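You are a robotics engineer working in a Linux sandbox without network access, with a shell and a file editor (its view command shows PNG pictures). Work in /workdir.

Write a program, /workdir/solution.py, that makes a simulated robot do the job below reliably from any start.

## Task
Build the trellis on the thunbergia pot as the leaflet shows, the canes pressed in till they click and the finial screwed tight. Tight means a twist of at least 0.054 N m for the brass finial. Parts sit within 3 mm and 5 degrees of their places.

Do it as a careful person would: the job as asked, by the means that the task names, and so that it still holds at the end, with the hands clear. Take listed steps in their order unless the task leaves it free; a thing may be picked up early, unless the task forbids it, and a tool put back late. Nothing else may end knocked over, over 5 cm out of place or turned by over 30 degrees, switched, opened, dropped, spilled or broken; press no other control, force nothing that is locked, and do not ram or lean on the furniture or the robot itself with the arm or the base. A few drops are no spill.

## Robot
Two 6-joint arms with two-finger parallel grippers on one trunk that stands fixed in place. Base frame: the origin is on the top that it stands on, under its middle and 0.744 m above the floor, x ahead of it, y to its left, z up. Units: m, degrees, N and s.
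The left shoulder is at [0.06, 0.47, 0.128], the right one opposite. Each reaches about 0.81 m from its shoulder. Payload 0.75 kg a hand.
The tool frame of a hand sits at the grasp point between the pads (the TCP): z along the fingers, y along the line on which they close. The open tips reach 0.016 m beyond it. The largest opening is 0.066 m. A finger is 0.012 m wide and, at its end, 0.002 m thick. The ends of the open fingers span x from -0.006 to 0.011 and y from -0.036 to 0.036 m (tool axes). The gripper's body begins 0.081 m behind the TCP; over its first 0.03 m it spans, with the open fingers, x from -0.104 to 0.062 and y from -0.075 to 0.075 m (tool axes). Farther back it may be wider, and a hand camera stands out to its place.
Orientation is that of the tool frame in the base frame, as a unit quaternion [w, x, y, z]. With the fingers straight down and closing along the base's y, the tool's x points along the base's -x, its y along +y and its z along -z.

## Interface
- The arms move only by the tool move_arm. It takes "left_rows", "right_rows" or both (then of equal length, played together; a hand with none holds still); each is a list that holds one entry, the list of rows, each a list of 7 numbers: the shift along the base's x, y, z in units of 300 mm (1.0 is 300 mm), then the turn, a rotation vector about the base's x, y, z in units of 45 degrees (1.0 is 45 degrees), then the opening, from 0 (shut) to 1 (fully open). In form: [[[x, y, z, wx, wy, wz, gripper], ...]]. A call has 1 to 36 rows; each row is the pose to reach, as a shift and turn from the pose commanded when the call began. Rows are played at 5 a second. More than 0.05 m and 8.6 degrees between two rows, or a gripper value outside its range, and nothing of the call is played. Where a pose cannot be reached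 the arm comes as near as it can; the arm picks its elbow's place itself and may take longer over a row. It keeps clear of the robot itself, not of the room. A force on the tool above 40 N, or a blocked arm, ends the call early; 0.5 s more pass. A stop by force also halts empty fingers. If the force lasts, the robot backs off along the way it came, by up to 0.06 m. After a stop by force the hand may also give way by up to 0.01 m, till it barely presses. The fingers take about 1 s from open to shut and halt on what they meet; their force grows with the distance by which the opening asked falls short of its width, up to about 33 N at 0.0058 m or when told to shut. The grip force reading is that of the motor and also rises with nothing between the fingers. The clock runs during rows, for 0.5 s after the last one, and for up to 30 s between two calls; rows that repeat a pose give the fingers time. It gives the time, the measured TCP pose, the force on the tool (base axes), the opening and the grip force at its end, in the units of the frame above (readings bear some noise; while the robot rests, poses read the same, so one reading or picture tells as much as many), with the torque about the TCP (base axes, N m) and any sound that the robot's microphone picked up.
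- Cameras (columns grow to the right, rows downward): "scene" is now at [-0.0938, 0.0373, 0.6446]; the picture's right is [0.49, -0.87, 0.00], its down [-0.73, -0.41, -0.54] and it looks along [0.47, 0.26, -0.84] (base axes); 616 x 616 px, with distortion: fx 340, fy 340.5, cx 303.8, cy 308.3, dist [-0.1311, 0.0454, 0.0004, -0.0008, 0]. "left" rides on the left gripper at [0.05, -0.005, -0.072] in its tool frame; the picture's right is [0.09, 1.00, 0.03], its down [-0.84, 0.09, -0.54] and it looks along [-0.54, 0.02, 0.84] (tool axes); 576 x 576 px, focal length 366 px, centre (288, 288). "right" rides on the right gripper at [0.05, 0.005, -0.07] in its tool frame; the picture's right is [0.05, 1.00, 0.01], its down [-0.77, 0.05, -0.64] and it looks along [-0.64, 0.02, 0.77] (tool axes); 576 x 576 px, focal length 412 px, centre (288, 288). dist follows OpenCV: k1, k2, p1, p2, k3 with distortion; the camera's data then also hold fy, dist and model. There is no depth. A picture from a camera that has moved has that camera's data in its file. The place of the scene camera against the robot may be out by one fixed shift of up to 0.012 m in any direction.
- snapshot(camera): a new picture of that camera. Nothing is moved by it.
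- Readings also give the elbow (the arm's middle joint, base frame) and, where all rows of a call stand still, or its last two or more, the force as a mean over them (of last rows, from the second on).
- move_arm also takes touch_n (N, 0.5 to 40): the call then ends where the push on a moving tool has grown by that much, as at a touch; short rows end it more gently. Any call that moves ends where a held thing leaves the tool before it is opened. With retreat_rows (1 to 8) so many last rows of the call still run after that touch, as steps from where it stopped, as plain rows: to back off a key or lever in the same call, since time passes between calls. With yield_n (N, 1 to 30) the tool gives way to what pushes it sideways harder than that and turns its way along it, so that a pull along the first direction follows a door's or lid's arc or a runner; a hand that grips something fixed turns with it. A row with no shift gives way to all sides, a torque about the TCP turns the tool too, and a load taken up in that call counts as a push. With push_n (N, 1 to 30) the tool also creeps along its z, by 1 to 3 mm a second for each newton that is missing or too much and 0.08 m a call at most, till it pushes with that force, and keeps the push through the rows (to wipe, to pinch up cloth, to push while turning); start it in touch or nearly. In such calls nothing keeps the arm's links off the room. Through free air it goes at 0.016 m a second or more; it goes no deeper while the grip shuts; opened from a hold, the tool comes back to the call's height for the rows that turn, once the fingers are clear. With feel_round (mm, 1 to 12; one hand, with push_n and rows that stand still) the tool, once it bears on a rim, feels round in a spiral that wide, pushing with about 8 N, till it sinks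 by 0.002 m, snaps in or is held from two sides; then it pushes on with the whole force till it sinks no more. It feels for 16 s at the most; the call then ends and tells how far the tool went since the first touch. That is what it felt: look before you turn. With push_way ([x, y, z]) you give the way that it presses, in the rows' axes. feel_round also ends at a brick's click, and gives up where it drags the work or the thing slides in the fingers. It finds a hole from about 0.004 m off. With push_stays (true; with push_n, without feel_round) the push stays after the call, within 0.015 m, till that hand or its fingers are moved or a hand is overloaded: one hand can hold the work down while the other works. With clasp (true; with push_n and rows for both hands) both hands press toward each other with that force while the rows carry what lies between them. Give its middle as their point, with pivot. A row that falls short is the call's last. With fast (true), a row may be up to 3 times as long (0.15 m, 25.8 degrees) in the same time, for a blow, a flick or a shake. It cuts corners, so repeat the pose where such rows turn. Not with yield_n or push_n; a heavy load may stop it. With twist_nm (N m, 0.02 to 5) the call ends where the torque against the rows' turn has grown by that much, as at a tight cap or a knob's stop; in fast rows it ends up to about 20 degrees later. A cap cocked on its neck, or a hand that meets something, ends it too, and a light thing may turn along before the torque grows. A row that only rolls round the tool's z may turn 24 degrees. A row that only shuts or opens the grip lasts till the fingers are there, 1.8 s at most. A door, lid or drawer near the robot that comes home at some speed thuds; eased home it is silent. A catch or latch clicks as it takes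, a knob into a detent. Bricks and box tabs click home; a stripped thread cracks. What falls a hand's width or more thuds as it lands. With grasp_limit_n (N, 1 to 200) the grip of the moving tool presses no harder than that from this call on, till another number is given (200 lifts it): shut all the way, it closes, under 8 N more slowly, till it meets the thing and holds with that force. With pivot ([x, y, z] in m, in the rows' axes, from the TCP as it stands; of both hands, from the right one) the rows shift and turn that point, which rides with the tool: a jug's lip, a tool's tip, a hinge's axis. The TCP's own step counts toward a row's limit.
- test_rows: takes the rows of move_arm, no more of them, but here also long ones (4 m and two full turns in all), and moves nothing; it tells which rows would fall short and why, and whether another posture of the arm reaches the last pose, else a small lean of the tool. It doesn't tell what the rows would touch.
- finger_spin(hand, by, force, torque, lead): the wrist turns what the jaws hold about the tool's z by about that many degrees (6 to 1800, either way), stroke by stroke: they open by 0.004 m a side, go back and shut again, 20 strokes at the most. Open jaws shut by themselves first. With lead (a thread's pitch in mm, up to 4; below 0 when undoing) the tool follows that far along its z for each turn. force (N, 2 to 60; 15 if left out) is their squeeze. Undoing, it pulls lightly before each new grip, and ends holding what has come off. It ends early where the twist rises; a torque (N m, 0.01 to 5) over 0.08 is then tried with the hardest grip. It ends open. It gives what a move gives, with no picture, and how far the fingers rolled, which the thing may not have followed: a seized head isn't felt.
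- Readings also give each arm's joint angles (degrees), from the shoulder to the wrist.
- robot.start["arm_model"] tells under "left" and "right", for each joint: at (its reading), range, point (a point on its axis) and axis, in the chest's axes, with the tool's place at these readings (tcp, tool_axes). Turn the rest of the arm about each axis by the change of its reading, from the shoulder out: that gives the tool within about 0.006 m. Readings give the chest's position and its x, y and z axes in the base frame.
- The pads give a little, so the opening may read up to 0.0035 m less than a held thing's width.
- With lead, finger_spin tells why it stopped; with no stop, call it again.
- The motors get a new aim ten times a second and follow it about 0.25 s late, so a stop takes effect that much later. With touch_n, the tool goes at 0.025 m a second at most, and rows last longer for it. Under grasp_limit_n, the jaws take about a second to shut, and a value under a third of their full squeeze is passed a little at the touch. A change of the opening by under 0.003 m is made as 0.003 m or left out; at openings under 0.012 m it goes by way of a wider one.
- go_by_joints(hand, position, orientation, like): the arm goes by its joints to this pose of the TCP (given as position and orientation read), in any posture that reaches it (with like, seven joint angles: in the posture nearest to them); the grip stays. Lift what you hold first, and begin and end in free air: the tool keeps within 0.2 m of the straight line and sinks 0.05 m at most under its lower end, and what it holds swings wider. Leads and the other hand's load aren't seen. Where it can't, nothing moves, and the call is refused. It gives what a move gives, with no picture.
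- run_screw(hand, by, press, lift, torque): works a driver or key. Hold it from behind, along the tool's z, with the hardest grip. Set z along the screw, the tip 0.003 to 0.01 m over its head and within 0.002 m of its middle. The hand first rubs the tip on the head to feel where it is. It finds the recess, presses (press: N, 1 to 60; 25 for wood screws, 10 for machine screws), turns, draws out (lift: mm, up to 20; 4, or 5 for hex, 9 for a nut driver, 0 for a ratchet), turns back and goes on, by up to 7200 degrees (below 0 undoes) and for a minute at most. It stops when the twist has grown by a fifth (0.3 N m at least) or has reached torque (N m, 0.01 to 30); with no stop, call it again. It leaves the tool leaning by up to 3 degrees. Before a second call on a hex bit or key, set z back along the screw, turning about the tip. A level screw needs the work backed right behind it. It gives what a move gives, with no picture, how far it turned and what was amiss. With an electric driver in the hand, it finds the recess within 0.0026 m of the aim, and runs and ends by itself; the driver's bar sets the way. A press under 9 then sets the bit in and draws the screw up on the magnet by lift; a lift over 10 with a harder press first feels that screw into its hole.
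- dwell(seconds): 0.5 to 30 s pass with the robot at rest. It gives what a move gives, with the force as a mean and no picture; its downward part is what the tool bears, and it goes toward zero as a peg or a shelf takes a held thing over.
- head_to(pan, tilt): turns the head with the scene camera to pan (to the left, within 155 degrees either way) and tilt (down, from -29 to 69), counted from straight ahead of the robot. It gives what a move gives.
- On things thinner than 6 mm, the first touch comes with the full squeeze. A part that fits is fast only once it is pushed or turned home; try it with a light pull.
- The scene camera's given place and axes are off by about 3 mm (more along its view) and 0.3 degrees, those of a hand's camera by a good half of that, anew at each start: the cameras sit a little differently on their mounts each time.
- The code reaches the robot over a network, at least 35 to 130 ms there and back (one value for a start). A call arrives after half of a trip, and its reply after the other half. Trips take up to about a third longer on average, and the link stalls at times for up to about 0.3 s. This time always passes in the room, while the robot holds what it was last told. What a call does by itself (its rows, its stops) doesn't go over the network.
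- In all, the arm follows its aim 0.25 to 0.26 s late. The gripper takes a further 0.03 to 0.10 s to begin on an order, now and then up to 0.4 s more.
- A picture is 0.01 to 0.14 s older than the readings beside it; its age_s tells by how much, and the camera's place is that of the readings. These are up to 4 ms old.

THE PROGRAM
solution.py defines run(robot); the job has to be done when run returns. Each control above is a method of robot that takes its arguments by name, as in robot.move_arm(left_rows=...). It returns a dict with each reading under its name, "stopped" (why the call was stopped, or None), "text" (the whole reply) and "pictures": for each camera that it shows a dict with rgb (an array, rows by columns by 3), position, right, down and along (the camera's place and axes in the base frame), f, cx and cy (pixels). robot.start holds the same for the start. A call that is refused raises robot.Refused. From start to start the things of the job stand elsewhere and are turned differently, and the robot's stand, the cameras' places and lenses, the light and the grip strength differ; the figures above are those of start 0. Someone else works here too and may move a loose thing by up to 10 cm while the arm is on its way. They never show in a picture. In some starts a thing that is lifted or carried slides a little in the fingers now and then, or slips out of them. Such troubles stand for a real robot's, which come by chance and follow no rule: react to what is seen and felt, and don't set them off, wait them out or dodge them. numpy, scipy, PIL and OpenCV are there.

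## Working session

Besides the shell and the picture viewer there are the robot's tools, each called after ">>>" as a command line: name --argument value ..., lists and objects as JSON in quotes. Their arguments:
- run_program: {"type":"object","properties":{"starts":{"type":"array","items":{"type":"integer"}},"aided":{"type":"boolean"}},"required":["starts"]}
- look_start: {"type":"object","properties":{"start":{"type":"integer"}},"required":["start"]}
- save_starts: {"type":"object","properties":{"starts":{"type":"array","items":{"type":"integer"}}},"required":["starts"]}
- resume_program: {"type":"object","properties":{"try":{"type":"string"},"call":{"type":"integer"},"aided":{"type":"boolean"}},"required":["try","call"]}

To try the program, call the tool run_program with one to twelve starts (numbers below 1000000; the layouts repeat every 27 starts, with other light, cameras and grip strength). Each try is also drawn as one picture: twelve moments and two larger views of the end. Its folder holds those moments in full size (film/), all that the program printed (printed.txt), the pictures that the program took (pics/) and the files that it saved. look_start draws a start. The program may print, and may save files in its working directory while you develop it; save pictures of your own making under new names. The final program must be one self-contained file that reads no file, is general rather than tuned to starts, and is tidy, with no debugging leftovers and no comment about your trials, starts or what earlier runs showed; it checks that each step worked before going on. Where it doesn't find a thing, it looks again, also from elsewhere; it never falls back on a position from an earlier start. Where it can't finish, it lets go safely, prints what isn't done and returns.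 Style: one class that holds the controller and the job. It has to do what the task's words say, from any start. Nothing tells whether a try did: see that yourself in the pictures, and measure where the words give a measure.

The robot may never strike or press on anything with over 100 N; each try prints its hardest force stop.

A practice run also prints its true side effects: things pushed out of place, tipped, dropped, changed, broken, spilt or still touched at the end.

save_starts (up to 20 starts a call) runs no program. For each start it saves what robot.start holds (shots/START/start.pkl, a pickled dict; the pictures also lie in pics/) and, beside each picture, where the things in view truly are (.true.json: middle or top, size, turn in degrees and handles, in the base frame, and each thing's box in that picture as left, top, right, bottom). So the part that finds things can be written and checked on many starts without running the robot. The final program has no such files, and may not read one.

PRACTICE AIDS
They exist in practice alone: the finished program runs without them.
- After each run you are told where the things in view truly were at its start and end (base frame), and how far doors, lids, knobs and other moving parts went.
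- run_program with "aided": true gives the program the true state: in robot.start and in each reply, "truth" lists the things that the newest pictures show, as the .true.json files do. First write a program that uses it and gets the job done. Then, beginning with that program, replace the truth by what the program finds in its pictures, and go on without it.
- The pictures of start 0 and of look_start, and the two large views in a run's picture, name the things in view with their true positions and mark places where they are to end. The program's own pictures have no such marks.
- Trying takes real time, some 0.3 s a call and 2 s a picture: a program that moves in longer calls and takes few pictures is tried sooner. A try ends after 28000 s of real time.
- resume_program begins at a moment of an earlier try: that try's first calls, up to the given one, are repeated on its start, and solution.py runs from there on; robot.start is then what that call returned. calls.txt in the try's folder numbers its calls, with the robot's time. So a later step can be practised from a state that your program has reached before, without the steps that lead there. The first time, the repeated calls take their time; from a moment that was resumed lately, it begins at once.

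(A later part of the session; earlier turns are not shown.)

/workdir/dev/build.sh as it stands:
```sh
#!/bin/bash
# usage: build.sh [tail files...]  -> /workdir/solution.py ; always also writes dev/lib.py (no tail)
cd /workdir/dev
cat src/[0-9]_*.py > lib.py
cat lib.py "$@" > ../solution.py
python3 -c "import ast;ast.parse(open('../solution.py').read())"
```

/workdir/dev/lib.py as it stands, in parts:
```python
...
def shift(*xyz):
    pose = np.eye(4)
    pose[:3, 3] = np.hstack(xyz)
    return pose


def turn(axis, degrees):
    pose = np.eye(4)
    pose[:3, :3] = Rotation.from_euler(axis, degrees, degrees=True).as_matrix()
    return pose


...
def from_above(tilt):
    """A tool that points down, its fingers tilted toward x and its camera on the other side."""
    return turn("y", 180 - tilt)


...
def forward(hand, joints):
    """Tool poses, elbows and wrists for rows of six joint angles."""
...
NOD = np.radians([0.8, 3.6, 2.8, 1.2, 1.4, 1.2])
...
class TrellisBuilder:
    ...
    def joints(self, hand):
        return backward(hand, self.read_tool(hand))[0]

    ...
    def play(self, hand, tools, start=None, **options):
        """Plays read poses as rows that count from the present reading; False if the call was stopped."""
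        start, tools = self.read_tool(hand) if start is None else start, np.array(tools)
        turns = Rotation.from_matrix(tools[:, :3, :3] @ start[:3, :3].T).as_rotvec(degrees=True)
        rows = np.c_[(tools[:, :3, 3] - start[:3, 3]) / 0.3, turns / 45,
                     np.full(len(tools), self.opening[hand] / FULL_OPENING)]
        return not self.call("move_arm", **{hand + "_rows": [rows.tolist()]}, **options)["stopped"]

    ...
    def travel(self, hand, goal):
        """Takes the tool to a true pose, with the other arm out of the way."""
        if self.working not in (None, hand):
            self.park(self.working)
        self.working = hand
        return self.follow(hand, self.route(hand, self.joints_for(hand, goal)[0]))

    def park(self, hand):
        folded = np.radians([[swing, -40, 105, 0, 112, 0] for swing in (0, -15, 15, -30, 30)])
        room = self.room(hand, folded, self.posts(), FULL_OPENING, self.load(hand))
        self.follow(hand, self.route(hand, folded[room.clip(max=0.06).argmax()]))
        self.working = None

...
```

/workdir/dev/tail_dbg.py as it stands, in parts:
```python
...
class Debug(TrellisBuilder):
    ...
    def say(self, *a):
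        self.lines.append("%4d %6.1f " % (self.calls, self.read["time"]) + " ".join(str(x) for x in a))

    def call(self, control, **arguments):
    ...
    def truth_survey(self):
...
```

>>> run_program --starts '[0]' --aided true

```text
start 0: the program ran to its end; ended at 128 s after 83 calls; force stops 0; side effects: none; picture: runs/007_start0/film.png
truly, at the start (base frame, m): thunbergia pot middle [0.242, 0.285, 0.088], turned -156.0 degrees; trellis hoop middle [0.448, 0.457, 0.012], turned -132.0 degrees; trellis crown middle [0.608, 0.329, 0.028], turned 143.0 degrees; trellis cane middle [0.125, 0.148, 0.045], turned 84.0 degrees; trellis cane middle [0.16, 0.1, 0.045], turned -147.0 degrees; trellis cane middle [0.194, 0.052, 0.045], turned 93.0 degrees; trellis cane middle [0.229, 0.005, 0.045], turned 106.0 degrees; trellis cane middle [0.078, 0.113, 0.045], turned -50.0 degrees; trellis cane middle [0.112, 0.065, 0.045], turned -164.0 degrees; trellis cane middle [0.147, 0.018, 0.045], turned 132.0 degrees; trellis cane middle [0.181, -0.03, 0.045], turned 164.0 degrees; brass finial middle [0.075, 0.318, 0.008], turned 59.0 degrees; cane block middle [0.153, 0.059, 0.007], turned -144.0 degrees
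truly, at the end (base frame, m): thunbergia pot middle [0.241, 0.286, 0.088], turned -157.0 degrees; trellis hoop middle [0.448, 0.457, 0.012], turned -132.0 degrees; trellis crown middle [0.608, 0.329, 0.028], turned 143.0 degrees; trellis cane middle [0.123, 0.158, 0.045], turned 86.0 degrees; trellis cane middle [0.158, 0.112, 0.045], turned -146.0 degrees; trellis cane middle [0.194, 0.065, 0.045], turned 94.0 degrees; trellis cane middle [0.229, 0.018, 0.045], turned 107.0 degrees; trellis cane middle [0.076, 0.123, 0.045], turned -48.0 degrees; trellis cane middle [0.112, 0.076, 0.045], turned -163.0 degrees; trellis cane middle [0.204, 0.253, 0.072], turned -117.0 degrees; trellis cane middle [0.303, 0.261, 0.11], turned -20.0 degrees; brass finial middle [0.075, 0.318, 0.008], turned 59.0 degrees; cane block middle [0.153, 0.071, 0.007], turned -143.0 degrees
```

```bash
cd /workdir/runs/007_start0; cat trace.txt; ls
```

```text
   3    4.7   v001 scene pot ok share 0.84 n 234 surprise 0.6 moved [ 5.8  2.6 13.2  0.1  0.1  0.1] | est-truth [ 1.3 -0.9 -0.6] lean 0.0/0
   3    4.7   v001 scene hoop ok share 0.87 n 191 surprise 0.2 moved [-0.4  2.1  0.4  0.   0.1 -0.3] | est-truth [ 0.9 -0.1 -0.6] lean 0.0/0
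   3    4.7   v001 scene crown ok share 0.92 n 181 surprise 0.2 moved [-0.2  1.6 -0.2 -0.1  0.   0.2] | est-truth [ 0.2 -1.1 -0.5] lean 0.0/0
   5    8.1   v002 left pot ok share 0.91 n 228 surprise 1.1 moved [-14.6  -2.6  -1.7  -0.7   1.8  -0.7] | est-truth [ 0.9 -0.5  0.3] lean 0.0/0
   7   11.5   v003 left pot ok share 0.73 n 182 surprise 0.9 moved [ 2.  -0.9 -0.7 -0.4  0.1 -0.4] | est-truth [ 2.  -1.1 -0.4] lean 0.0/0
  10   20.2   v004 left pot FAIL share 0.53 n 142 surprise 3.0 moved [ 0.  0. -0.  0.  0. -0.] | est-truth [ 2.  -1.1 -0.4] lean 0.0/0
  10   20.2 plan 0.5437035096544671 cane 6 0 23
  13   26.5   v005 left cane 6 ok share 0.89 n 65 surprise 2.4 moved [ 1.  -2.3  6.3 -0.6 -0.7  0.1] | est-truth [-0.1 -1.1  0.3] lean 0.6/0
  15   30.5   settle True nods 2 miss [-0.9  0.3  0. ] rot [ 0.2 -0.1 -0. ]
  16   30.5   v006 left cane 6 ok share 0.93 n 69 surprise 0.7 moved [-0.2  0.   0.7 -0.  -0.3 -0. ] | est-truth [-0.4 -1.1  0.4] lean 0.9/0
  17   32.0 at grasp [ 1.07  1.02 -0.78 -0.61  0.46 -0.05]
  18   32.0   v007 left cane 6 ok share 0.92 n 101 surprise 1.4 moved [ 0.3 -0.  -1.7  0.1  0.2  0. ] | est-truth [-0.2 -1.1 -0.3] lean 0.6/0
  19   33.7 closed 0.0087 32.7 [ 2.23  0.42 -0.9  -0.48  0.46  0.08]
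  21   35.4   v008 left cane 6 ok share 0.64 n 37 surprise 9.7 moved [ 1.6 -2.5  2.8 -1.1  0.6 -0. ] | est-truth [-1.7 -0.7 -0.5] lean 2.2/1
  25   43.2   v009 left cane 6 ok share 0.71 n 32 surprise 5.8 moved [-0.6  0.1  2.  -0.1  0.8  0. ] | est-truth [ 2.3 -7.5  2.8] lean 1.8/2
  25   43.2   v009 left pot ok share 0.80 n 111 surprise 4.6 moved [ 4.8 -1.7 -0.  -0.4 -0.2  0. ] | est-truth [ 3.8 -2.  -5. ] lean 0.0/0
  30   52.6   settle True nods 5 miss [-0.5 -0.2 -0.4] rot [ 0.3  0.2 -0.1]
  31   52.6   v010 left cane 6 FAIL share 0.52 n 25 surprise 45.3 moved [ 0.  0. -0. -0.  0.  0.] | est-truth [ 3.4 -4.7  1.6] lean 0.3/3
  31   52.6   v010 left pot FAIL share 0.55 n 60 surprise 13.9 moved [ 0.  0.  0.  0. -0. -0.] | est-truth [ 4.8 -3.  -5. ] lean 0.0/0
  31   52.6 rel [ 0.4 -0.4  3.6 -0.3  0.2]
  33   55.7   call move_arm {} stopped: stopped in row 1 (left hand): the held thing left the tool; the commanded pose is now the measured one | stopped in row 1 (left hand): the held thing left the tool; the commanded pose is now the measured one F [0.8, -1.3, 0.2] op 0.0
  33   55.7   settle False nods 2 miss [-0.6  1.1 -2.6] rot [0.1 0.2 0.1]
  34   56.9 rel [ 0.5  1.2 -0.6  0.4 -0.2] [1.1, -0.6, 0.8]
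  36   58.2 rel [ 0.7  1.2 -6.2  0.5 -0.4] [0.2, -1.5, 2.9]
  37   59.4 rel [  0.6   1.6 -11.5   0.7  -0.4] [1.1, -0.9, 2.3]
  38   60.6 rel [  0.6   1.5 -17.8   0.7  -0.4] [0.6, -0.6, 2.3]
  39   61.9 rel [  0.7   1.3 -23.5   0.6  -0.4] [0.4, -1.2, 1.0]
  40   63.1 rel [  0.6   1.4 -29.4   0.6  -0.4] [0.7, -0.5, 1.9]
  41   64.3 rel [  1.2   1.9 -36.    0.6  -0.4] [0.7, -0.9, 1.7]
  42   65.5 rel [  1.3   2.2 -41.9   0.6  -0.4] [0.9, -1.5, 1.8]
  43   65.5   v012 left cane 6 FAIL share 0.20 n 8 surprise 3.2 moved [-0. -0.  0. -0.  0. -0.] | est-truth [ 19.1 -33.9   6.2] lean 0.7/90
  43   65.5   v012 left pot ok share 0.63 n 43 surprise 3.1 moved [ 0.4 -1.   0.6  0.   0.   0.1] | est-truth [ 4.7 -2.8 -4. ] lean 0.0/0
  43   65.5 rel [  0.8   3.1 -42.4   0.6  -0.4]
  47   70.2   v013 left pot ok share 0.69 n 74 surprise 9.9 moved [-0.8 -1.  -0.  -0.1  0.1 -0.5] | est-truth [ 4.5 -2.4 -3.8] lean 0.0/0
  47   70.2   v013 left cane 6 FAIL share 0.15 n 7 surprise 1.8 moved [ 0.  0.  0.  0.  0. -0.] | est-truth [ 16.1 -30.6  38.5] lean 0.0/90
  47   70.2 offset [0. 0. 0. 0. 0. 0.]
  47   70.2 plan 1.3886568195683213 cane 7 10 0
  49   74.0   v014 left cane 7 ok share 0.93 n 68 surprise 2.4 moved [ 4.   5.   0.   0.6 -1.1  0.1] | est-truth [ 0.5 -1.4 -3.5] lean 1.1/0
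  52   79.8   settle True nods 3 miss [ 0.8 -0.3 -1.2] rot [ 0.1 -0.2 -0.1]
  53   79.8   v015 left cane 7 ok share 0.93 n 83 surprise 0.5 moved [ 0.3  0.1 -0.6 -0.  -0.   0.1] | est-truth [ 0.6 -1.4 -3.6] lean 1.1/0
  54   81.3 at grasp [ 1.33  0.4  -0.3  -0.23  0.31  0.01]
  55   81.3   v016 left cane 7 ok share 0.78 n 94 surprise 3.2 moved [ 0.4 -0.  -1.8 -0.   0.2  0. ] | est-truth [ 1.1 -1.7 -3.8] lean 0.9/0
  56   82.8 closed 0.0103 33.2 [ 2.4   1.1  -0.83 -0.26  0.07  0.04]
  58   84.2   v017 left cane 7 ok share 0.72 n 58 surprise 0.5 moved [-0.7 -0.4 -0.  -0.3  0.3 -0. ] | est-truth [ 1.  -1.5 -4. ] lean 3.1/3
  62   93.9   v018 left cane 7 ok share 0.79 n 37 surprise 1.9 moved [-0.1  0.2  0.2  0.  -0.1 -0. ] | est-truth [ 5.6 -1.8 -2.6] lean 1.9/2
  62   93.9   v018 left pot ok share 0.83 n 161 surprise 8.9 moved [-0.9 -0.6 -0.6 -0.  -0.  -0.7] | est-truth [ 3.8 -3.2 -3.5] lean 0.0/0
  67  103.4   settle True nods 5 miss [-1.9  0.  -0.4] rot [-0.1  0.  -0.2]
  68  103.4   v019 left cane 7 ok share 0.67 n 44 surprise 2.1 moved [-0.1  0.1  0.3  0.1 -0.2  0. ] | est-truth [ 5.2 -2.5 -2.8] lean 0.3/1
  68  103.4   v019 left pot ok share 0.78 n 132 surprise 1.7 moved [-0.3  0.  -0.1 -0.  -0.  -0.2] | est-truth [ 3.8 -3.3 -3.4] lean 0.0/0
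  68  103.4 rel [ 0.8 -1.7  4.  -0.1 -0.2]
  73  112.8   settle True nods 5 miss [-0.6  0.6 -0.9] rot [-0.2  0.1  0.2]
  74  114.1 rel [-0.6 -0.8 -4.3  0.1  0.2] [0.7, -0.8, 2.0]
  76  116.9   call move_arm {'push_n': 5, 'push_way': [0, 0, -1]} stopped: None |  F [1.5, 0.2, 9.4] op 0.0103
  76  116.9 rel [ -0.4  -0.5 -13.    0.2   0.3] [1.5, 0.2, 9.4]
  77  119.5   call move_arm {'push_n': 10, 'push_way': [0, 0, -1]} stopped: None |  F [1.5, -0.3, 12.1] op 0.0103
  77  119.5 rel [ -0.4  -0.4 -13.    0.2   0.3] [1.5, -0.3, 12.1]
  78  122.2   call move_arm {'push_n': 18, 'push_way': [0, 0, -1]} stopped: None |  F [1.4, 1.9, 21.6] op 0.0103
  78  122.2 rel [  0.6   1.8 -13.6   0.9  -0. ] [1.4, 1.9, 21.6]
  79  124.8   call move_arm {'push_n': 26, 'push_way': [0, 0, -1]} stopped: None | heard: snap F [1.0, 2.9, 23.4] op 0.0106
  79  124.8 rel [ -0.    3.7 -22.6   1.8  -0.2] [1.0, 2.9, 23.4]
  80  124.8   v021 left cane 7 ok share 0.60 n 36 surprise 29.9 moved [ 2.9 -0.6  9.3 -0.4 -1.1 -0.1] | est-truth [ 3.9 -2.6 -2. ] lean 0.6/0
  80  124.8   v021 left pot ok share 0.81 n 83 surprise 2.3 moved [-0.1  0.1 -0.1  0.  -0.1 -0.2] | est-truth [ 3.8 -3.2 -3.3] lean 0.1/0
  80  124.8 rel [  0.    0.5 -13.4   0.6   0. ]
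  83  128.0   v022 left pot ok share 0.80 n 126 surprise 1.5 moved [-0.2 -0.1 -0.4 -0.  -0.  -0.2] | est-truth [ 3.7 -3.2 -3.3] lean 0.1/0
  83  128.0   v022 left cane 7 ok share 0.75 n 47 surprise 6.1 moved [ 1.   0.6  4.3 -0.7 -0.5 -0. ] | est-truth [ 5.  -2.1  1. ] lean 0.8/0
  83  128.0 offset [ 0.81  0.35  4.01 -0.63 -0.46  0.  ]
  83  128.0 scale 0.9824 table -6.6
  83  128.0 left joints [-0.42 -0.31 -0.02  1.66 -1.    0.36  1.31 -0.26  1.31] camera [-0.11 -2.36  2.94 -0.04  0.03  0.01]
  83  128.0 right joints [0. 0. 0. 0. 0. 0. 0. 0. 0.] camera [0. 0. 0. 0. 0. 0.]
calls.txt
film
film.png
log.pkl
pics
printed.txt
solution.py
trace.txt
v001.jpg
v002.jpg
v003.jpg
v004.jpg
v005.jpg
v006.jpg
v007.jpg
v008.jpg
v009.jpg
v010.jpg
v011.jpg
v012.jpg
v013.jpg
v014.jpg
v015.jpg
v016.jpg
v017.jpg
v018.jpg
v019.jpg
v020.jpg
v021.jpg
v022.jpg
```

```bash
cd /workdir/dev; cat > vm.py <<'EOF'
import sys,cv2,numpy as np,glob
# vm.py RUN cols size n1 n2 ...
run=glob.glob(f'/workdir/runs/{int(sys.argv[1]):03d}_*')[0]; cols=int(sys.argv[2]); S=int(sys.argv[3])
ims=[]
for n in sys.argv[4:]:
    crop=n.endswith('c'); n=n.rstrip('c')
    im=cv2.imread(f'{run}/v{int(n):03d}.jpg')
    if crop: im=im[0:300,138:438]
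    im=cv2.resize(im,(S,S),interpolation=cv2.INTER_AREA if S<im.shape[0] else cv2.INTER_CUBIC); cv2.putText(im,n,(5,S-8),0,0.6,(0,255,255),2); ims.append(im)
while len(ims)%cols: ims.append(np.zeros_like(ims[0]))
cv2.imwrite('/workdir/dev/m0.png',np.vstack([np.hstack(ims[i:i+cols]) for i in range(0,len(ims),cols)]))
EOF
python3 vm.py 7 4 480 2 3 4 7 8 9 10 12 17 18 19 21; cat ../runs/007_start0/calls.txt | head -40
```

```text
1 2.2 s move_arm
2 4.7 s move_arm
3 4.8 s snapshot
4 8.1 s move_arm
5 8.2 s snapshot
6 11.5 s move_arm
7 11.6 s snapshot
8 16.8 s move_arm
9 20.2 s move_arm
10 20.3 s snapshot
11 25.5 s move_arm
12 26.5 s move_arm
13 26.6 s snapshot
14 28.7 s move_arm
15 30.5 s move_arm
16 30.6 s snapshot
17 32.0 s move_arm
18 32.1 s snapshot
19 33.7 s move_arm
20 35.4 s move_arm
21 35.5 s snapshot
22 39.3 s move_arm
23 41.0 s move_arm
24 43.2 s move_arm
25 43.3 s snapshot
26 45.2 s move_arm
27 47.0 s move_arm
28 48.9 s move_arm
29 50.7 s move_arm
30 52.6 s move_arm
31 52.7 s snapshot
32 54.8 s move_arm
33 55.7 s move_arm
34 56.9 s move_arm
35 57.1 s snapshot
36 58.2 s move_arm
37 59.4 s move_arm
38 60.6 s move_arm
39 61.9 s move_arm
40 63.1 s move_arm
```

View /workdir/dev/m0.png

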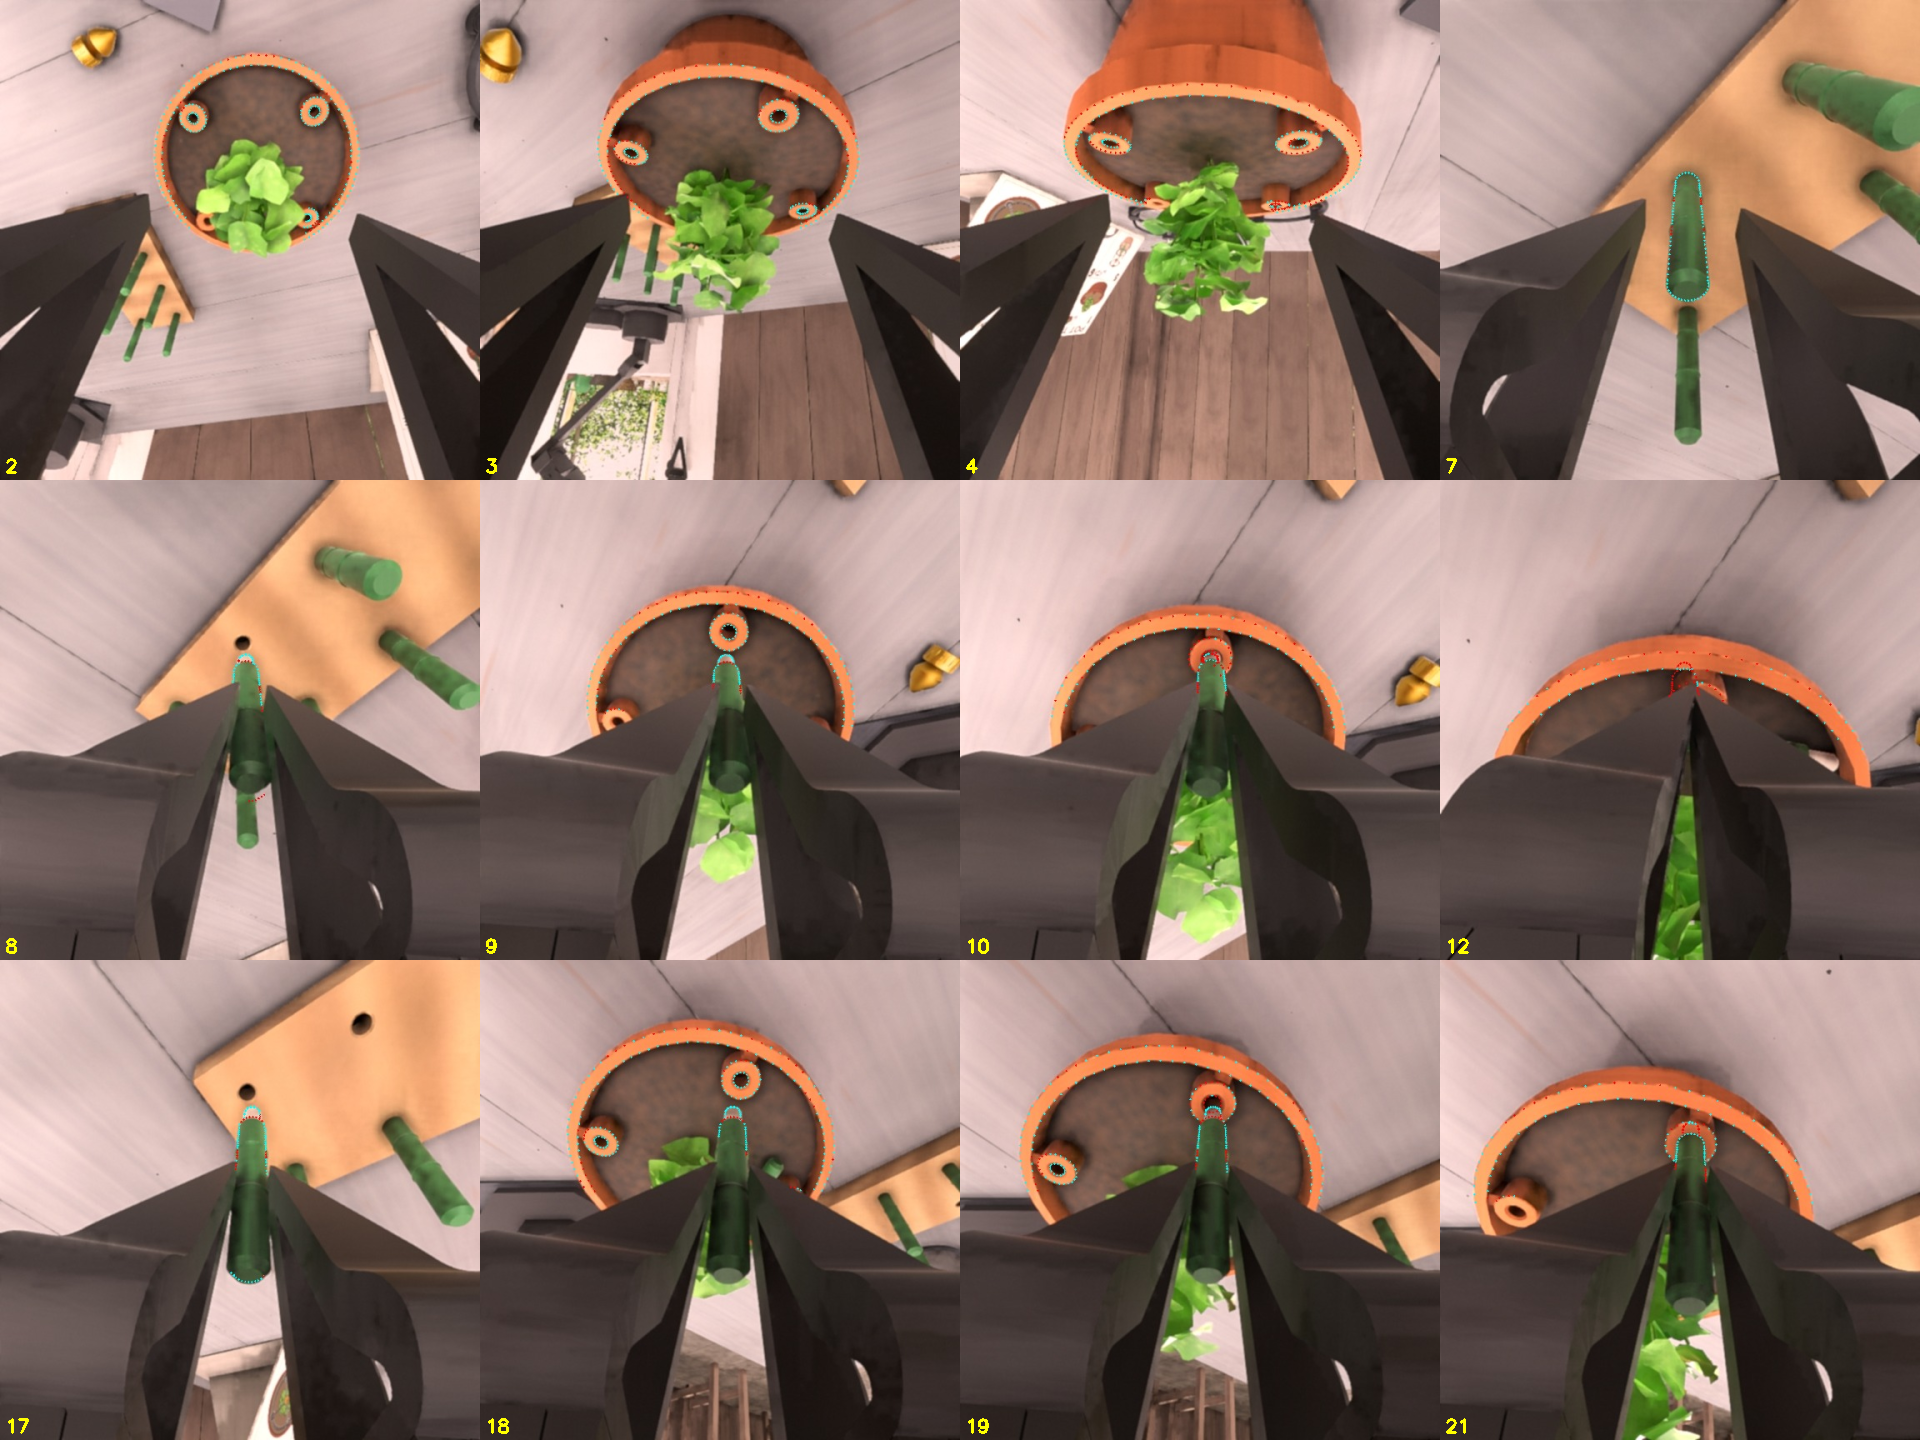

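```bash
cd /workdir/dev; cat > exp2.py <<'EOF'


def experiment(s):
    s.truth_survey()
    hand = "left"
    s.park("right")
    s.travel(hand, shift(0.35, 0.2, 0.27) @ turn("z", -40) @ from_above(0))
    q0 = s.joints(hand); out = []
    cur = q0.copy()
    def step(q, n=1, tag=""):
        nonlocal cur
        tools = forward(hand, np.array([cur] + [q] * n))[0]
        s.play(hand, tools[1:], tools[0]); cur = q.copy()
        out.append((tag, np.degrees(cur - q0), np.degrees(s.joints(hand) - q0), s.read[hand + "_ft_force"], s.read["time"]))
    step(q0 - np.radians([1, 4, 3, 2, 2, 2]), 4, "pre")
    step(q0, 1, "in")
    for _ in range(4):
        s.call("dwell", seconds=0.5); out.append(("dwell", np.degrees(cur - q0), np.degrees(s.joints(hand) - q0), s.read[hand + "_ft_force"], s.read["time"]))
    for _ in range(3): step(cur, 1, "same")
    d = np.radians([0.08, 0.3, 0.25, 0.15, 0.15, 0.15])
    for sign, n in ((1, 5), (-1, 14), (1, 14)):
        for _ in range(n): step(cur + sign * d, 2, "s%+d" % sign)
    for k in range(4):
        g = cur.copy()
        step(g - NOD, 3, "back"); step(g, 1 + k, "again%d" % k)
    for k in range(4):
        g = cur.copy(); tools = forward(hand, np.array([g, g - NOD, g - NOD, g - NOD / 2, g, g]))[0]
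        s.play(hand, tools[1:], tools[0]); out.append(("nod", np.degrees(cur - q0), np.degrees(s.joints(hand) - q0), s.read[hand + "_ft_force"], s.read["time"]))
    for o in out: s.say(o[0], o[1], o[2], "off", o[1] - o[2], o[3])
EOF
./build.sh tail_dbg.py exp2.py
```

```text
(no output)
```

>>> run_program --starts '[0]' --aided true

```text
start 0: the program ran to its end; ended at 5 s after 3 calls; force stops 0; side effects: none; picture: runs/008_start0/film.png
truly, at the start (base frame, m): thunbergia pot middle [0.242, 0.285, 0.088], turned -156.0 degrees; trellis hoop middle [0.448, 0.457, 0.012], turned -132.0 degrees; trellis crown middle [0.608, 0.329, 0.028], turned 143.0 degrees; trellis cane middle [0.125, 0.148, 0.045], turned 84.0 degrees; trellis cane middle [0.16, 0.1, 0.045], turned -147.0 degrees; trellis cane middle [0.194, 0.052, 0.045], turned 93.0 degrees; trellis cane middle [0.229, 0.005, 0.045], turned 106.0 degrees; trellis cane middle [0.078, 0.113, 0.045], turned -50.0 degrees; trellis cane middle [0.112, 0.065, 0.045], turned -164.0 degrees; trellis cane middle [0.147, 0.018, 0.045], turned 132.0 degrees; trellis cane middle [0.181, -0.03, 0.045], turned 164.0 degrees; brass finial middle [0.075, 0.318, 0.008], turned 59.0 degrees; cane block middle [0.153, 0.059, 0.007], turned -144.0 degrees
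truly, at the end (base frame, m): thunbergia pot middle [0.242, 0.285, 0.088], turned -156.0 degrees; trellis hoop middle [0.448, 0.457, 0.012], turned -132.0 degrees; trellis crown middle [0.608, 0.329, 0.028], turned 143.0 degrees; trellis cane middle [0.125, 0.148, 0.045], turned 84.0 degrees; trellis cane middle [0.16, 0.1, 0.045], turned -147.0 degrees; trellis cane middle [0.194, 0.052, 0.045], turned 93.0 degrees; trellis cane middle [0.229, 0.005, 0.045], turned 106.0 degrees; trellis cane middle [0.078, 0.113, 0.045], turned -50.0 degrees; trellis cane middle [0.112, 0.065, 0.045], turned -164.0 degrees; trellis cane middle [0.147, 0.018, 0.045], turned 132.0 degrees; trellis cane middle [0.181, -0.03, 0.045], turned 164.0 degrees; brass finial middle [0.075, 0.318, 0.008], turned 59.0 degrees; cane block middle [0.153, 0.059, 0.007], turned -144.0 degrees
Traceback (most recent call last):
  File "solution.py", line 884, in run
    experiment(b) if "experiment" in globals() else b.build()
    ~~~~~~~~~~^^^
  File "solution.py", line 903, in experiment
    step(q0 - np.radians([1, 4, 3, 2, 2, 2]), 4, "pre")
    ~~~~^^^^^^^^^^^^^^^^^^^^^^^^^^^^^^^^^^^^^^^^^^^^^^^
  File "solution.py", line 901, in step
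    s.play(hand, tools[1:], tools[0]); cur = q.copy()
    ~~~~~~^^^^^^^^^^^^^^^^^^^^^^^^^^^
  File "solution.py", line 621, in play
    return not self.call("move_arm", **{hand + "_rows": [rows.tolist()]}, **options)["stopped"]
               ~~~~~~~~~^^^^^^^^^^^^^^^^^^^^^^^^^^^^^^^^^^^^^^^^^^^^^^^^^^^^^^^^^^^^
  File "solution.py", line 800, in call
    r = super().call(control, **arguments)
  File "solution.py", line 610, in call
    self.read = getattr(self.robot, control)(**arguments)
                ~~~~~~~~~~~~~~~~~~~~~~~~~~~~^^^^^^^^^^^^^
Refused: row 1 steps farther than a row can; nothing moved
```

```bash
cd /workdir/runs/008_start0; cut -c13- trace.txt
```

```text
Traceback (most recent call last):
tion.py", line 884, in run
nt(b) if "experiment" in globals() else b.build()
~~^^^
tion.py", line 903, in experiment
- np.radians([1, 4, 3, 2, 2, 2]), 4, "pre")
^^^^^^^^^^^^^^^^^^^^^^^^^^^^^^^^^^^^^^^^^^^
tion.py", line 901, in step
and, tools[1:], tools[0]); cur = q.copy()
^^^^^^^^^^^^^^^^^^^^^^^^^
tion.py", line 621, in play
ot self.call("move_arm", **{hand + "_rows": [rows.tolist()]}, **options)["stopped"]
   ~~~~~~~~~^^^^^^^^^^^^^^^^^^^^^^^^^^^^^^^^^^^^^^^^^^^^^^^^^^^^^^^^^^^^
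tion.py", line 800, in call
r().call(control, **arguments)
tion.py", line 610, in call
d = getattr(self.robot, control)(**arguments)
    ~~~~~~~~~~~~~~~~~~~~~~~~~~~~^^^^^^^^^^^^^
/tools/robot_link.py", line 68, in call
elf._answer()
~~~~~~~~~~~^^
/tools/robot_link.py", line 54, in _answer
fused(got["refused"])
 1 steps farther than a row can; nothing moved

scale 0.9700 table -5.0
left joints [0. 0. 0. 0. 0. 0. 0. 0. 0.] camera [0. 0. 0. 0. 0. 0.]
right joints [0. 0. 0. 0. 0. 0. 0. 0. 0.] camera [0. 0. 0. 0. 0. 0.]
```

```bash
cd /workdir/dev; python3 - <<'EOF'
s=open('exp2.py').read()
s=s.replace("np.array([cur] + [q] * n))[0]","np.array([cur] + ([(cur + q) / 2] if abs(q - cur).max() > 0.02 else []) + [q] * n))[0]")
s=s.replace("[g, g - NOD, g - NOD, g - NOD / 2, g, g]","[g, g - NOD / 2, g - NOD, g - NOD, g - NOD / 2, g, g]")
open('exp2.py','w').write(s)
EOF
./build.sh tail_dbg.py exp2.py
```

```text
(no output)
```

>>> run_program --starts '[0]' --aided true

```text
start 0: the program ran to its end; ended at 67 s after 56 calls; force stops 0; side effects: none; picture: runs/009_start0/film.png
truly, at the start (base frame, m): thunbergia pot middle [0.242, 0.285, 0.088], turned -156.0 degrees; trellis hoop middle [0.448, 0.457, 0.012], turned -132.0 degrees; trellis crown middle [0.608, 0.329, 0.028], turned 143.0 degrees; trellis cane middle [0.125, 0.148, 0.045], turned 84.0 degrees; trellis cane middle [0.16, 0.1, 0.045], turned -147.0 degrees; trellis cane middle [0.194, 0.052, 0.045], turned 93.0 degrees; trellis cane middle [0.229, 0.005, 0.045], turned 106.0 degrees; trellis cane middle [0.078, 0.113, 0.045], turned -50.0 degrees; trellis cane middle [0.112, 0.065, 0.045], turned -164.0 degrees; trellis cane middle [0.147, 0.018, 0.045], turned 132.0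 degrees; trellis cane middle [0.181, -0.03, 0.045], turned 164.0 degrees; brass finial middle [0.075, 0.318, 0.008], turned 59.0 degrees; cane block middle [0.153, 0.059, 0.007], turned -144.0 degrees
truly, at the end (base frame, m): thunbergia pot middle [0.242, 0.285, 0.088], turned -156.0 degrees; trellis hoop middle [0.448, 0.457, 0.012], turned -132.0 degrees; trellis crown middle [0.608, 0.329, 0.028], turned 143.0 degrees; trellis cane middle [0.125, 0.148, 0.045], turned 84.0 degrees; trellis cane middle [0.16, 0.1, 0.045], turned -147.0 degrees; trellis cane middle [0.194, 0.052, 0.045], turned 93.0 degrees; trellis cane middle [0.229, 0.005, 0.045], turned 106.0 degrees; trellis cane middle [0.078, 0.113, 0.045], turned -50.0 degrees; trellis cane middle [0.112, 0.065, 0.045], turned -164.0 degrees; trellis cane middle [0.147, 0.018, 0.045], turned 132.0 degrees; trellis cane middle [0.181, -0.03, 0.045], turned 164.0 degrees; brass finial middle [0.075, 0.318, 0.008], turned 59.0 degrees; cane block middle [0.153, 0.059, 0.007], turned -144.0 degrees; leaflet middle [0.751, 0.116, 0.127], turned -145.0 degrees
```

```bash
cd /workdir/runs/009_start0; cut -c13- trace.txt
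```

```text
  call dwell {'seconds': 0.5} stopped: None |  F [1.7, 0.9, 2.6] op 0.0661
  call dwell {'seconds': 0.5} stopped: None |  F [1.8, -0.4, 1.8] op 0.0661
  call dwell {'seconds': 0.5} stopped: None |  F [2.6, 0.2, 2.4] op 0.0661
  call dwell {'seconds': 0.5} stopped: None |  F [2.4, -0.6, 1.1] op 0.0661
pre [-1. -4. -3. -2. -2. -2.] [-0.51 -1.78 -3.98 -2.25 -1.74 -2.37] off [-0.49 -2.22  0.98  0.25 -0.26  0.37] [2.1, -2.3, 0.2]
in [0. 0. 0. 0. 0. 0.] [ 0.18  0.03 -1.26 -0.33 -0.13 -0.24] off [-0.18 -0.03  1.26  0.33  0.13  0.24] [-0.3, 0.2, 1.6]
dwell [0. 0. 0. 0. 0. 0.] [ 0.24  0.47 -1.41 -0.22  0.41 -0.27] off [-0.24 -0.47  1.41  0.22 -0.41  0.27] [-1.5, 1.3, -0.9]
dwell [0. 0. 0. 0. 0. 0.] [ 0.24  0.47 -1.41 -0.22  0.41 -0.27] off [-0.24 -0.47  1.41  0.22 -0.41  0.27] [-1.8, 2.7, -0.7]
dwell [0. 0. 0. 0. 0. 0.] [ 0.24  0.47 -1.41 -0.22  0.41 -0.27] off [-0.24 -0.47  1.41  0.22 -0.41  0.27] [-0.8, 0.5, -0.2]
dwell [0. 0. 0. 0. 0. 0.] [ 0.24  0.47 -1.41 -0.22  0.41 -0.27] off [-0.24 -0.47  1.41  0.22 -0.41  0.27] [-1.5, 1.7, -0.5]
same [0. 0. 0. 0. 0. 0.] [ 0.24  0.47 -1.41 -0.22  0.41 -0.27] off [-0.24 -0.47  1.41  0.22 -0.41  0.27] [-2.6, 1.8, -1.0]
same [0. 0. 0. 0. 0. 0.] [ 0.24  0.47 -1.41 -0.22  0.41 -0.27] off [-0.24 -0.47  1.41  0.22 -0.41  0.27] [-1.7, 1.6, -1.2]
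same [0. 0. 0. 0. 0. 0.] [ 0.24  0.47 -1.41 -0.22  0.41 -0.27] off [-0.24 -0.47  1.41  0.22 -0.41  0.27] [-1.5, 1.1, -0.5]
s+1 [0.08 0.3  0.25 0.15 0.15 0.15] [ 0.41  0.4  -1.12 -0.33  0.23 -0.11] off [-0.33 -0.1   1.37  0.48 -0.08  0.26] [0.0, -0.2, 0.6]
s+1 [0.16 0.6  0.5  0.3  0.3  0.3 ] [ 0.35  0.84 -0.81 -0.02  0.23 -0.12] off [-0.19 -0.24  1.31  0.32  0.07  0.42] [1.3, 0.2, 2.9]
s+1 [0.24 0.9  0.75 0.45 0.45 0.45] [ 0.35  1.12 -0.54  0.15  0.35  0.02] off [-0.11 -0.22  1.29  0.3   0.1   0.43] [1.0, -1.6, 2.1]
s+1 [0.32 1.2  1.   0.6  0.6  0.6 ] [ 0.37  1.22 -0.08  0.33  0.22  0.06] off [-0.05 -0.02  1.08  0.27  0.38  0.54] [0.6, -0.6, 1.5]
s+1 [0.4  1.5  1.25 0.75 0.75 0.75] [ 0.58  2.01 -0.23  0.47  1.01  0.4 ] off [-0.18 -0.51  1.48  0.28 -0.26  0.35] [-1.7, 1.0, -0.6]
s-1 [0.32 1.2  1.   0.6  0.6  0.6 ] [ 0.62  1.99 -0.1   0.31  0.85  0.41] off [-0.3  -0.79  1.1   0.29 -0.25  0.19] [0.2, -0.8, 1.8]
s-1 [0.24 0.9  0.75 0.45 0.45 0.45] [ 0.61  2.   -0.13  0.31  0.85  0.4 ] off [-0.37 -1.1   0.88  0.14 -0.4   0.05] [-1.8, 2.5, -2.7]
s-1 [0.16 0.6  0.5  0.3  0.3  0.3 ] [ 0.56  2.03 -0.38  0.06  0.82 -0.06] off [-0.4  -1.43  0.88  0.24 -0.52  0.36] [-1.5, 1.6, -2.2]
s-1 [0.08 0.3  0.25 0.15 0.15 0.15] [ 0.52  1.98 -0.57 -0.08  0.75 -0.12] off [-0.44 -1.68  0.82  0.23 -0.6   0.27] [-0.9, 2.2, -2.7]
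s-1 [ 0.  0.  0. -0.  0.  0.] [ 0.58  1.98 -0.66 -0.2   0.25  0.07] off [-0.58 -1.98  0.66  0.2  -0.25 -0.07] [-1.8, 0.8, -1.7]
s-1 [-0.08 -0.3  -0.25 -0.15 -0.15 -0.15] [ 0.41  2.04 -1.25 -0.13  0.38 -0.08] off [-0.49 -2.34  1.   -0.02 -0.53 -0.07] [-0.8, 0.0, -2.2]
s-1 [-0.16 -0.6  -0.5  -0.3  -0.3  -0.3 ] [ 0.38  1.83 -1.62 -0.51  0.38 -0.43] off [-0.54 -2.43  1.12  0.21 -0.68  0.13] [0.3, -0.7, -1.1]
s-1 [-0.24 -0.9  -0.75 -0.45 -0.45 -0.45] [ 0.18  1.2  -1.67 -0.53 -0.18 -0.85] off [-0.42 -2.1   0.92  0.08 -0.27  0.4 ] [0.9, -1.3, -0.1]
s-1 [-0.32 -1.2  -1.   -0.6  -0.6  -0.6 ] [ 0.13  1.18 -1.93 -0.62 -0.11 -0.8 ] off [-0.45 -2.38  0.93  0.02 -0.49  0.2 ] [-0.2, 0.4, -1.9]
s-1 [-0.4  -1.5  -1.25 -0.75 -0.75 -0.75] [ 0.07  0.67 -1.98 -0.91 -0.55 -0.81] off [-0.47 -2.17  0.73  0.16 -0.2   0.06] [1.2, -1.3, -0.3]
s-1 [-0.48 -1.8  -1.5  -0.9  -0.9  -0.9 ] [-0.09  0.57 -2.33 -0.82 -0.51 -0.96] off [-0.39 -2.37  0.83 -0.08 -0.39  0.06] [-1.2, -0.6, -3.3]
s-1 [-0.56 -2.1  -1.75 -1.05 -1.05 -1.05] [-0.13 -0.03 -2.36 -1.07 -0.77 -1.04] off [-0.43 -2.07  0.61  0.02 -0.28 -0.01] [-0.6, -0.7, -1.5]
s-1 [-0.64 -2.4  -2.   -1.2  -1.2  -1.2 ] [-0.09 -0.08 -2.54 -1.56 -0.83 -1.34] off [-0.55 -2.32  0.54  0.36 -0.37  0.14] [0.4, -0.2, -1.9]
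s-1 [-0.72 -2.7  -2.25 -1.35 -1.35 -1.35] [-0.45 -0.57 -2.85 -1.45 -1.06 -1.8 ] off [-0.27 -2.13  0.6   0.1  -0.29  0.45] [-0.1, -0.5, -2.4]
s+1 [-0.64 -2.4  -2.   -1.2  -1.2  -1.2 ] [-0.44 -0.56 -2.89 -1.19 -1.01 -1.74] off [-0.2  -1.84  0.89 -0.01 -0.19  0.54] [0.2, -0.8, -0.3]
s+1 [-0.56 -2.1  -1.75 -1.05 -1.05 -1.05] [-0.43 -0.61 -2.82 -1.3  -0.99 -1.75] off [-0.13 -1.49  1.07  0.25 -0.06  0.7 ] [0.6, -1.1, -0.9]
s+1 [-0.48 -1.8  -1.5  -0.9  -0.9  -0.9 ] [-0.38 -0.51 -2.97 -1.07 -0.66 -1.66] off [-0.1  -1.29  1.47  0.17 -0.24  0.76] [0.3, -0.4, -0.3]
s+1 [-0.4  -1.5  -1.25 -0.75 -0.75 -0.75] [-0.27 -0.52 -2.98 -0.97 -0.69 -1.42] off [-0.13 -0.98  1.73  0.22 -0.06  0.67] [1.4, -0.8, 0.8]
s+1 [-0.32 -1.2  -1.   -0.6  -0.6  -0.6 ] [-0.24 -0.55 -2.78 -0.73 -0.57 -1.35] off [-0.08 -0.65  1.78  0.13 -0.03  0.75] [0.5, -0.4, 1.4]
s+1 [-0.24 -0.9  -0.75 -0.45 -0.45 -0.45] [-0.05 -0.29 -2.57 -0.49 -0.41 -0.85] off [-0.19 -0.61  1.82  0.04 -0.04  0.4 ] [-0.2, -0.5, 0.4]
s+1 [-0.16 -0.6  -0.5  -0.3  -0.3  -0.3 ] [ 0.11 -0.19 -2.07 -0.64 -0.45 -0.83] off [-0.27 -0.41  1.57  0.34  0.15  0.53] [0.9, 0.1, 1.7]
s+1 [-0.08 -0.3  -0.25 -0.15 -0.15 -0.15] [ 0.11  0.15 -1.88 -0.44 -0.2  -0.79] off [-0.19 -0.45  1.63  0.29  0.05  0.64] [0.7, -0.1, 1.7]
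s+1 [ 0.  0.  0. -0.  0.  0.] [ 0.12  0.42 -1.61 -0.23  0.05 -0.75] off [-0.12 -0.42  1.61  0.23 -0.05  0.75] [0.3, -1.9, 1.5]
s+1 [0.08 0.3  0.25 0.15 0.15 0.15] [ 0.2   0.74 -1.13 -0.14  0.07 -0.04] off [-0.12 -0.44  1.38  0.29  0.08  0.19] [1.4, -0.5, 2.5]
s+1 [0.16 0.6  0.5  0.3  0.3  0.3 ] [ 0.18  1.18 -1.11  0.23  0.46 -0.1 ] off [-0.02 -0.58  1.61  0.07 -0.16  0.4 ] [-0.1, -0.1, 0.3]
s+1 [0.24 0.9  0.75 0.45 0.45 0.45] [ 0.28  1.3  -0.47  0.35  0.27  0.12] off [-0.04 -0.4   1.22  0.1   0.18  0.33] [0.6, 1.1, 0.6]
s+1 [0.32 1.2  1.   0.6  0.6  0.6 ] [ 0.38  1.68 -0.51  0.52  0.6   0.21] off [-0.06 -0.48  1.51  0.08  0.    0.39] [-0.2, -0.8, 0.4]
s+1 [0.4  1.5  1.25 0.75 0.75 0.75] [ 0.68  1.74 -0.14  0.45  0.58  0.5 ] off [-0.28 -0.24  1.39  0.3   0.17  0.25] [1.8, -1.2, 1.6]
back [-0.4  -2.1  -1.55 -0.45 -0.65 -0.45] [-0.03  0.09 -2.24 -0.5  -0.25 -0.84] off [-0.37 -2.19  0.69  0.05 -0.4   0.39] [0.3, 0.2, -2.0]
again0 [0.4  1.5  1.25 0.75 0.75 0.75] [ 0.33  1.9  -0.58  0.55  0.81  0.42] off [ 0.07 -0.4   1.83  0.2  -0.06  0.33] [1.3, -0.5, 1.3]
back [-0.4  -2.1  -1.55 -0.45 -0.65 -0.45] [-0.03  0.46 -2.7  -0.46 -0.05 -0.68] off [-0.37 -2.56  1.15  0.01 -0.6   0.23] [0.3, -0.7, -2.5]
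again1 [0.4  1.5  1.25 0.75 0.75 0.75] [ 0.53  1.9  -0.52  0.23  0.89  0.1 ] off [-0.13 -0.4   1.77  0.52 -0.14  0.65] [0.7, 0.0, 1.3]
back [-0.4  -2.1  -1.55 -0.45 -0.65 -0.45] [ 0.03  0.25 -2.36 -0.57 -0.14 -0.53] off [-0.43 -2.35  0.81  0.12 -0.51  0.08] [-0.6, 1.3, -1.5]
again2 [0.4  1.5  1.25 0.75 0.75 0.75] [ 0.54  1.88 -0.52  0.27  1.02  0.11] off [-0.14 -0.38  1.77  0.48 -0.27  0.64] [0.4, -1.4, 1.7]
back [-0.4  -2.1  -1.55 -0.45 -0.65 -0.45] [ 0.07  0.01 -1.95 -0.62 -0.4  -0.61] off [-0.47 -2.11  0.4   0.17 -0.25  0.16] [-0.1, -0.1, -2.1]
again3 [0.4  1.5  1.25 0.75 0.75 0.75] [ 0.49  1.95 -0.45  0.42  0.94 -0.06] off [-0.09 -0.45  1.7   0.33 -0.19  0.81] [1.3, 0.2, 2.1]
nod [0.4  1.5  1.25 0.75 0.75 0.75] [ 0.57  1.55 -0.04  0.56  0.62  0.65] off [-0.17 -0.05  1.29  0.19  0.13  0.1 ] [0.2, -0.5, 1.3]
nod [0.4  1.5  1.25 0.75 0.75 0.75] [ 0.56  1.9  -0.24  0.38  0.68 -0.  ] off [-0.16 -0.4   1.49  0.37  0.07  0.75] [1.0, 0.5, 1.8]
nod [0.4  1.5  1.25 0.75 0.75 0.75] [ 0.65  1.87 -0.17  0.56  0.43  0.37] off [-0.25 -0.37  1.42  0.19  0.32  0.38] [0.7, 0.5, 0.5]
nod [0.4  1.5  1.25 0.75 0.75 0.75] [ 0.44  1.88 -0.28  0.59  0.64  0.17] off [-0.04 -0.38  1.53  0.16  0.11  0.58] [0.3, 0.2, 1.8]
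scale 0.9700 table -5.0
left joints [0. 0. 0. 0. 0. 0. 0. 0. 0.] camera [0. 0. 0. 0. 0. 0.]
right joints [0. 0. 0. 0. 0. 0. 0. 0. 0.] camera [0. 0. 0. 0. 0. 0.]
```

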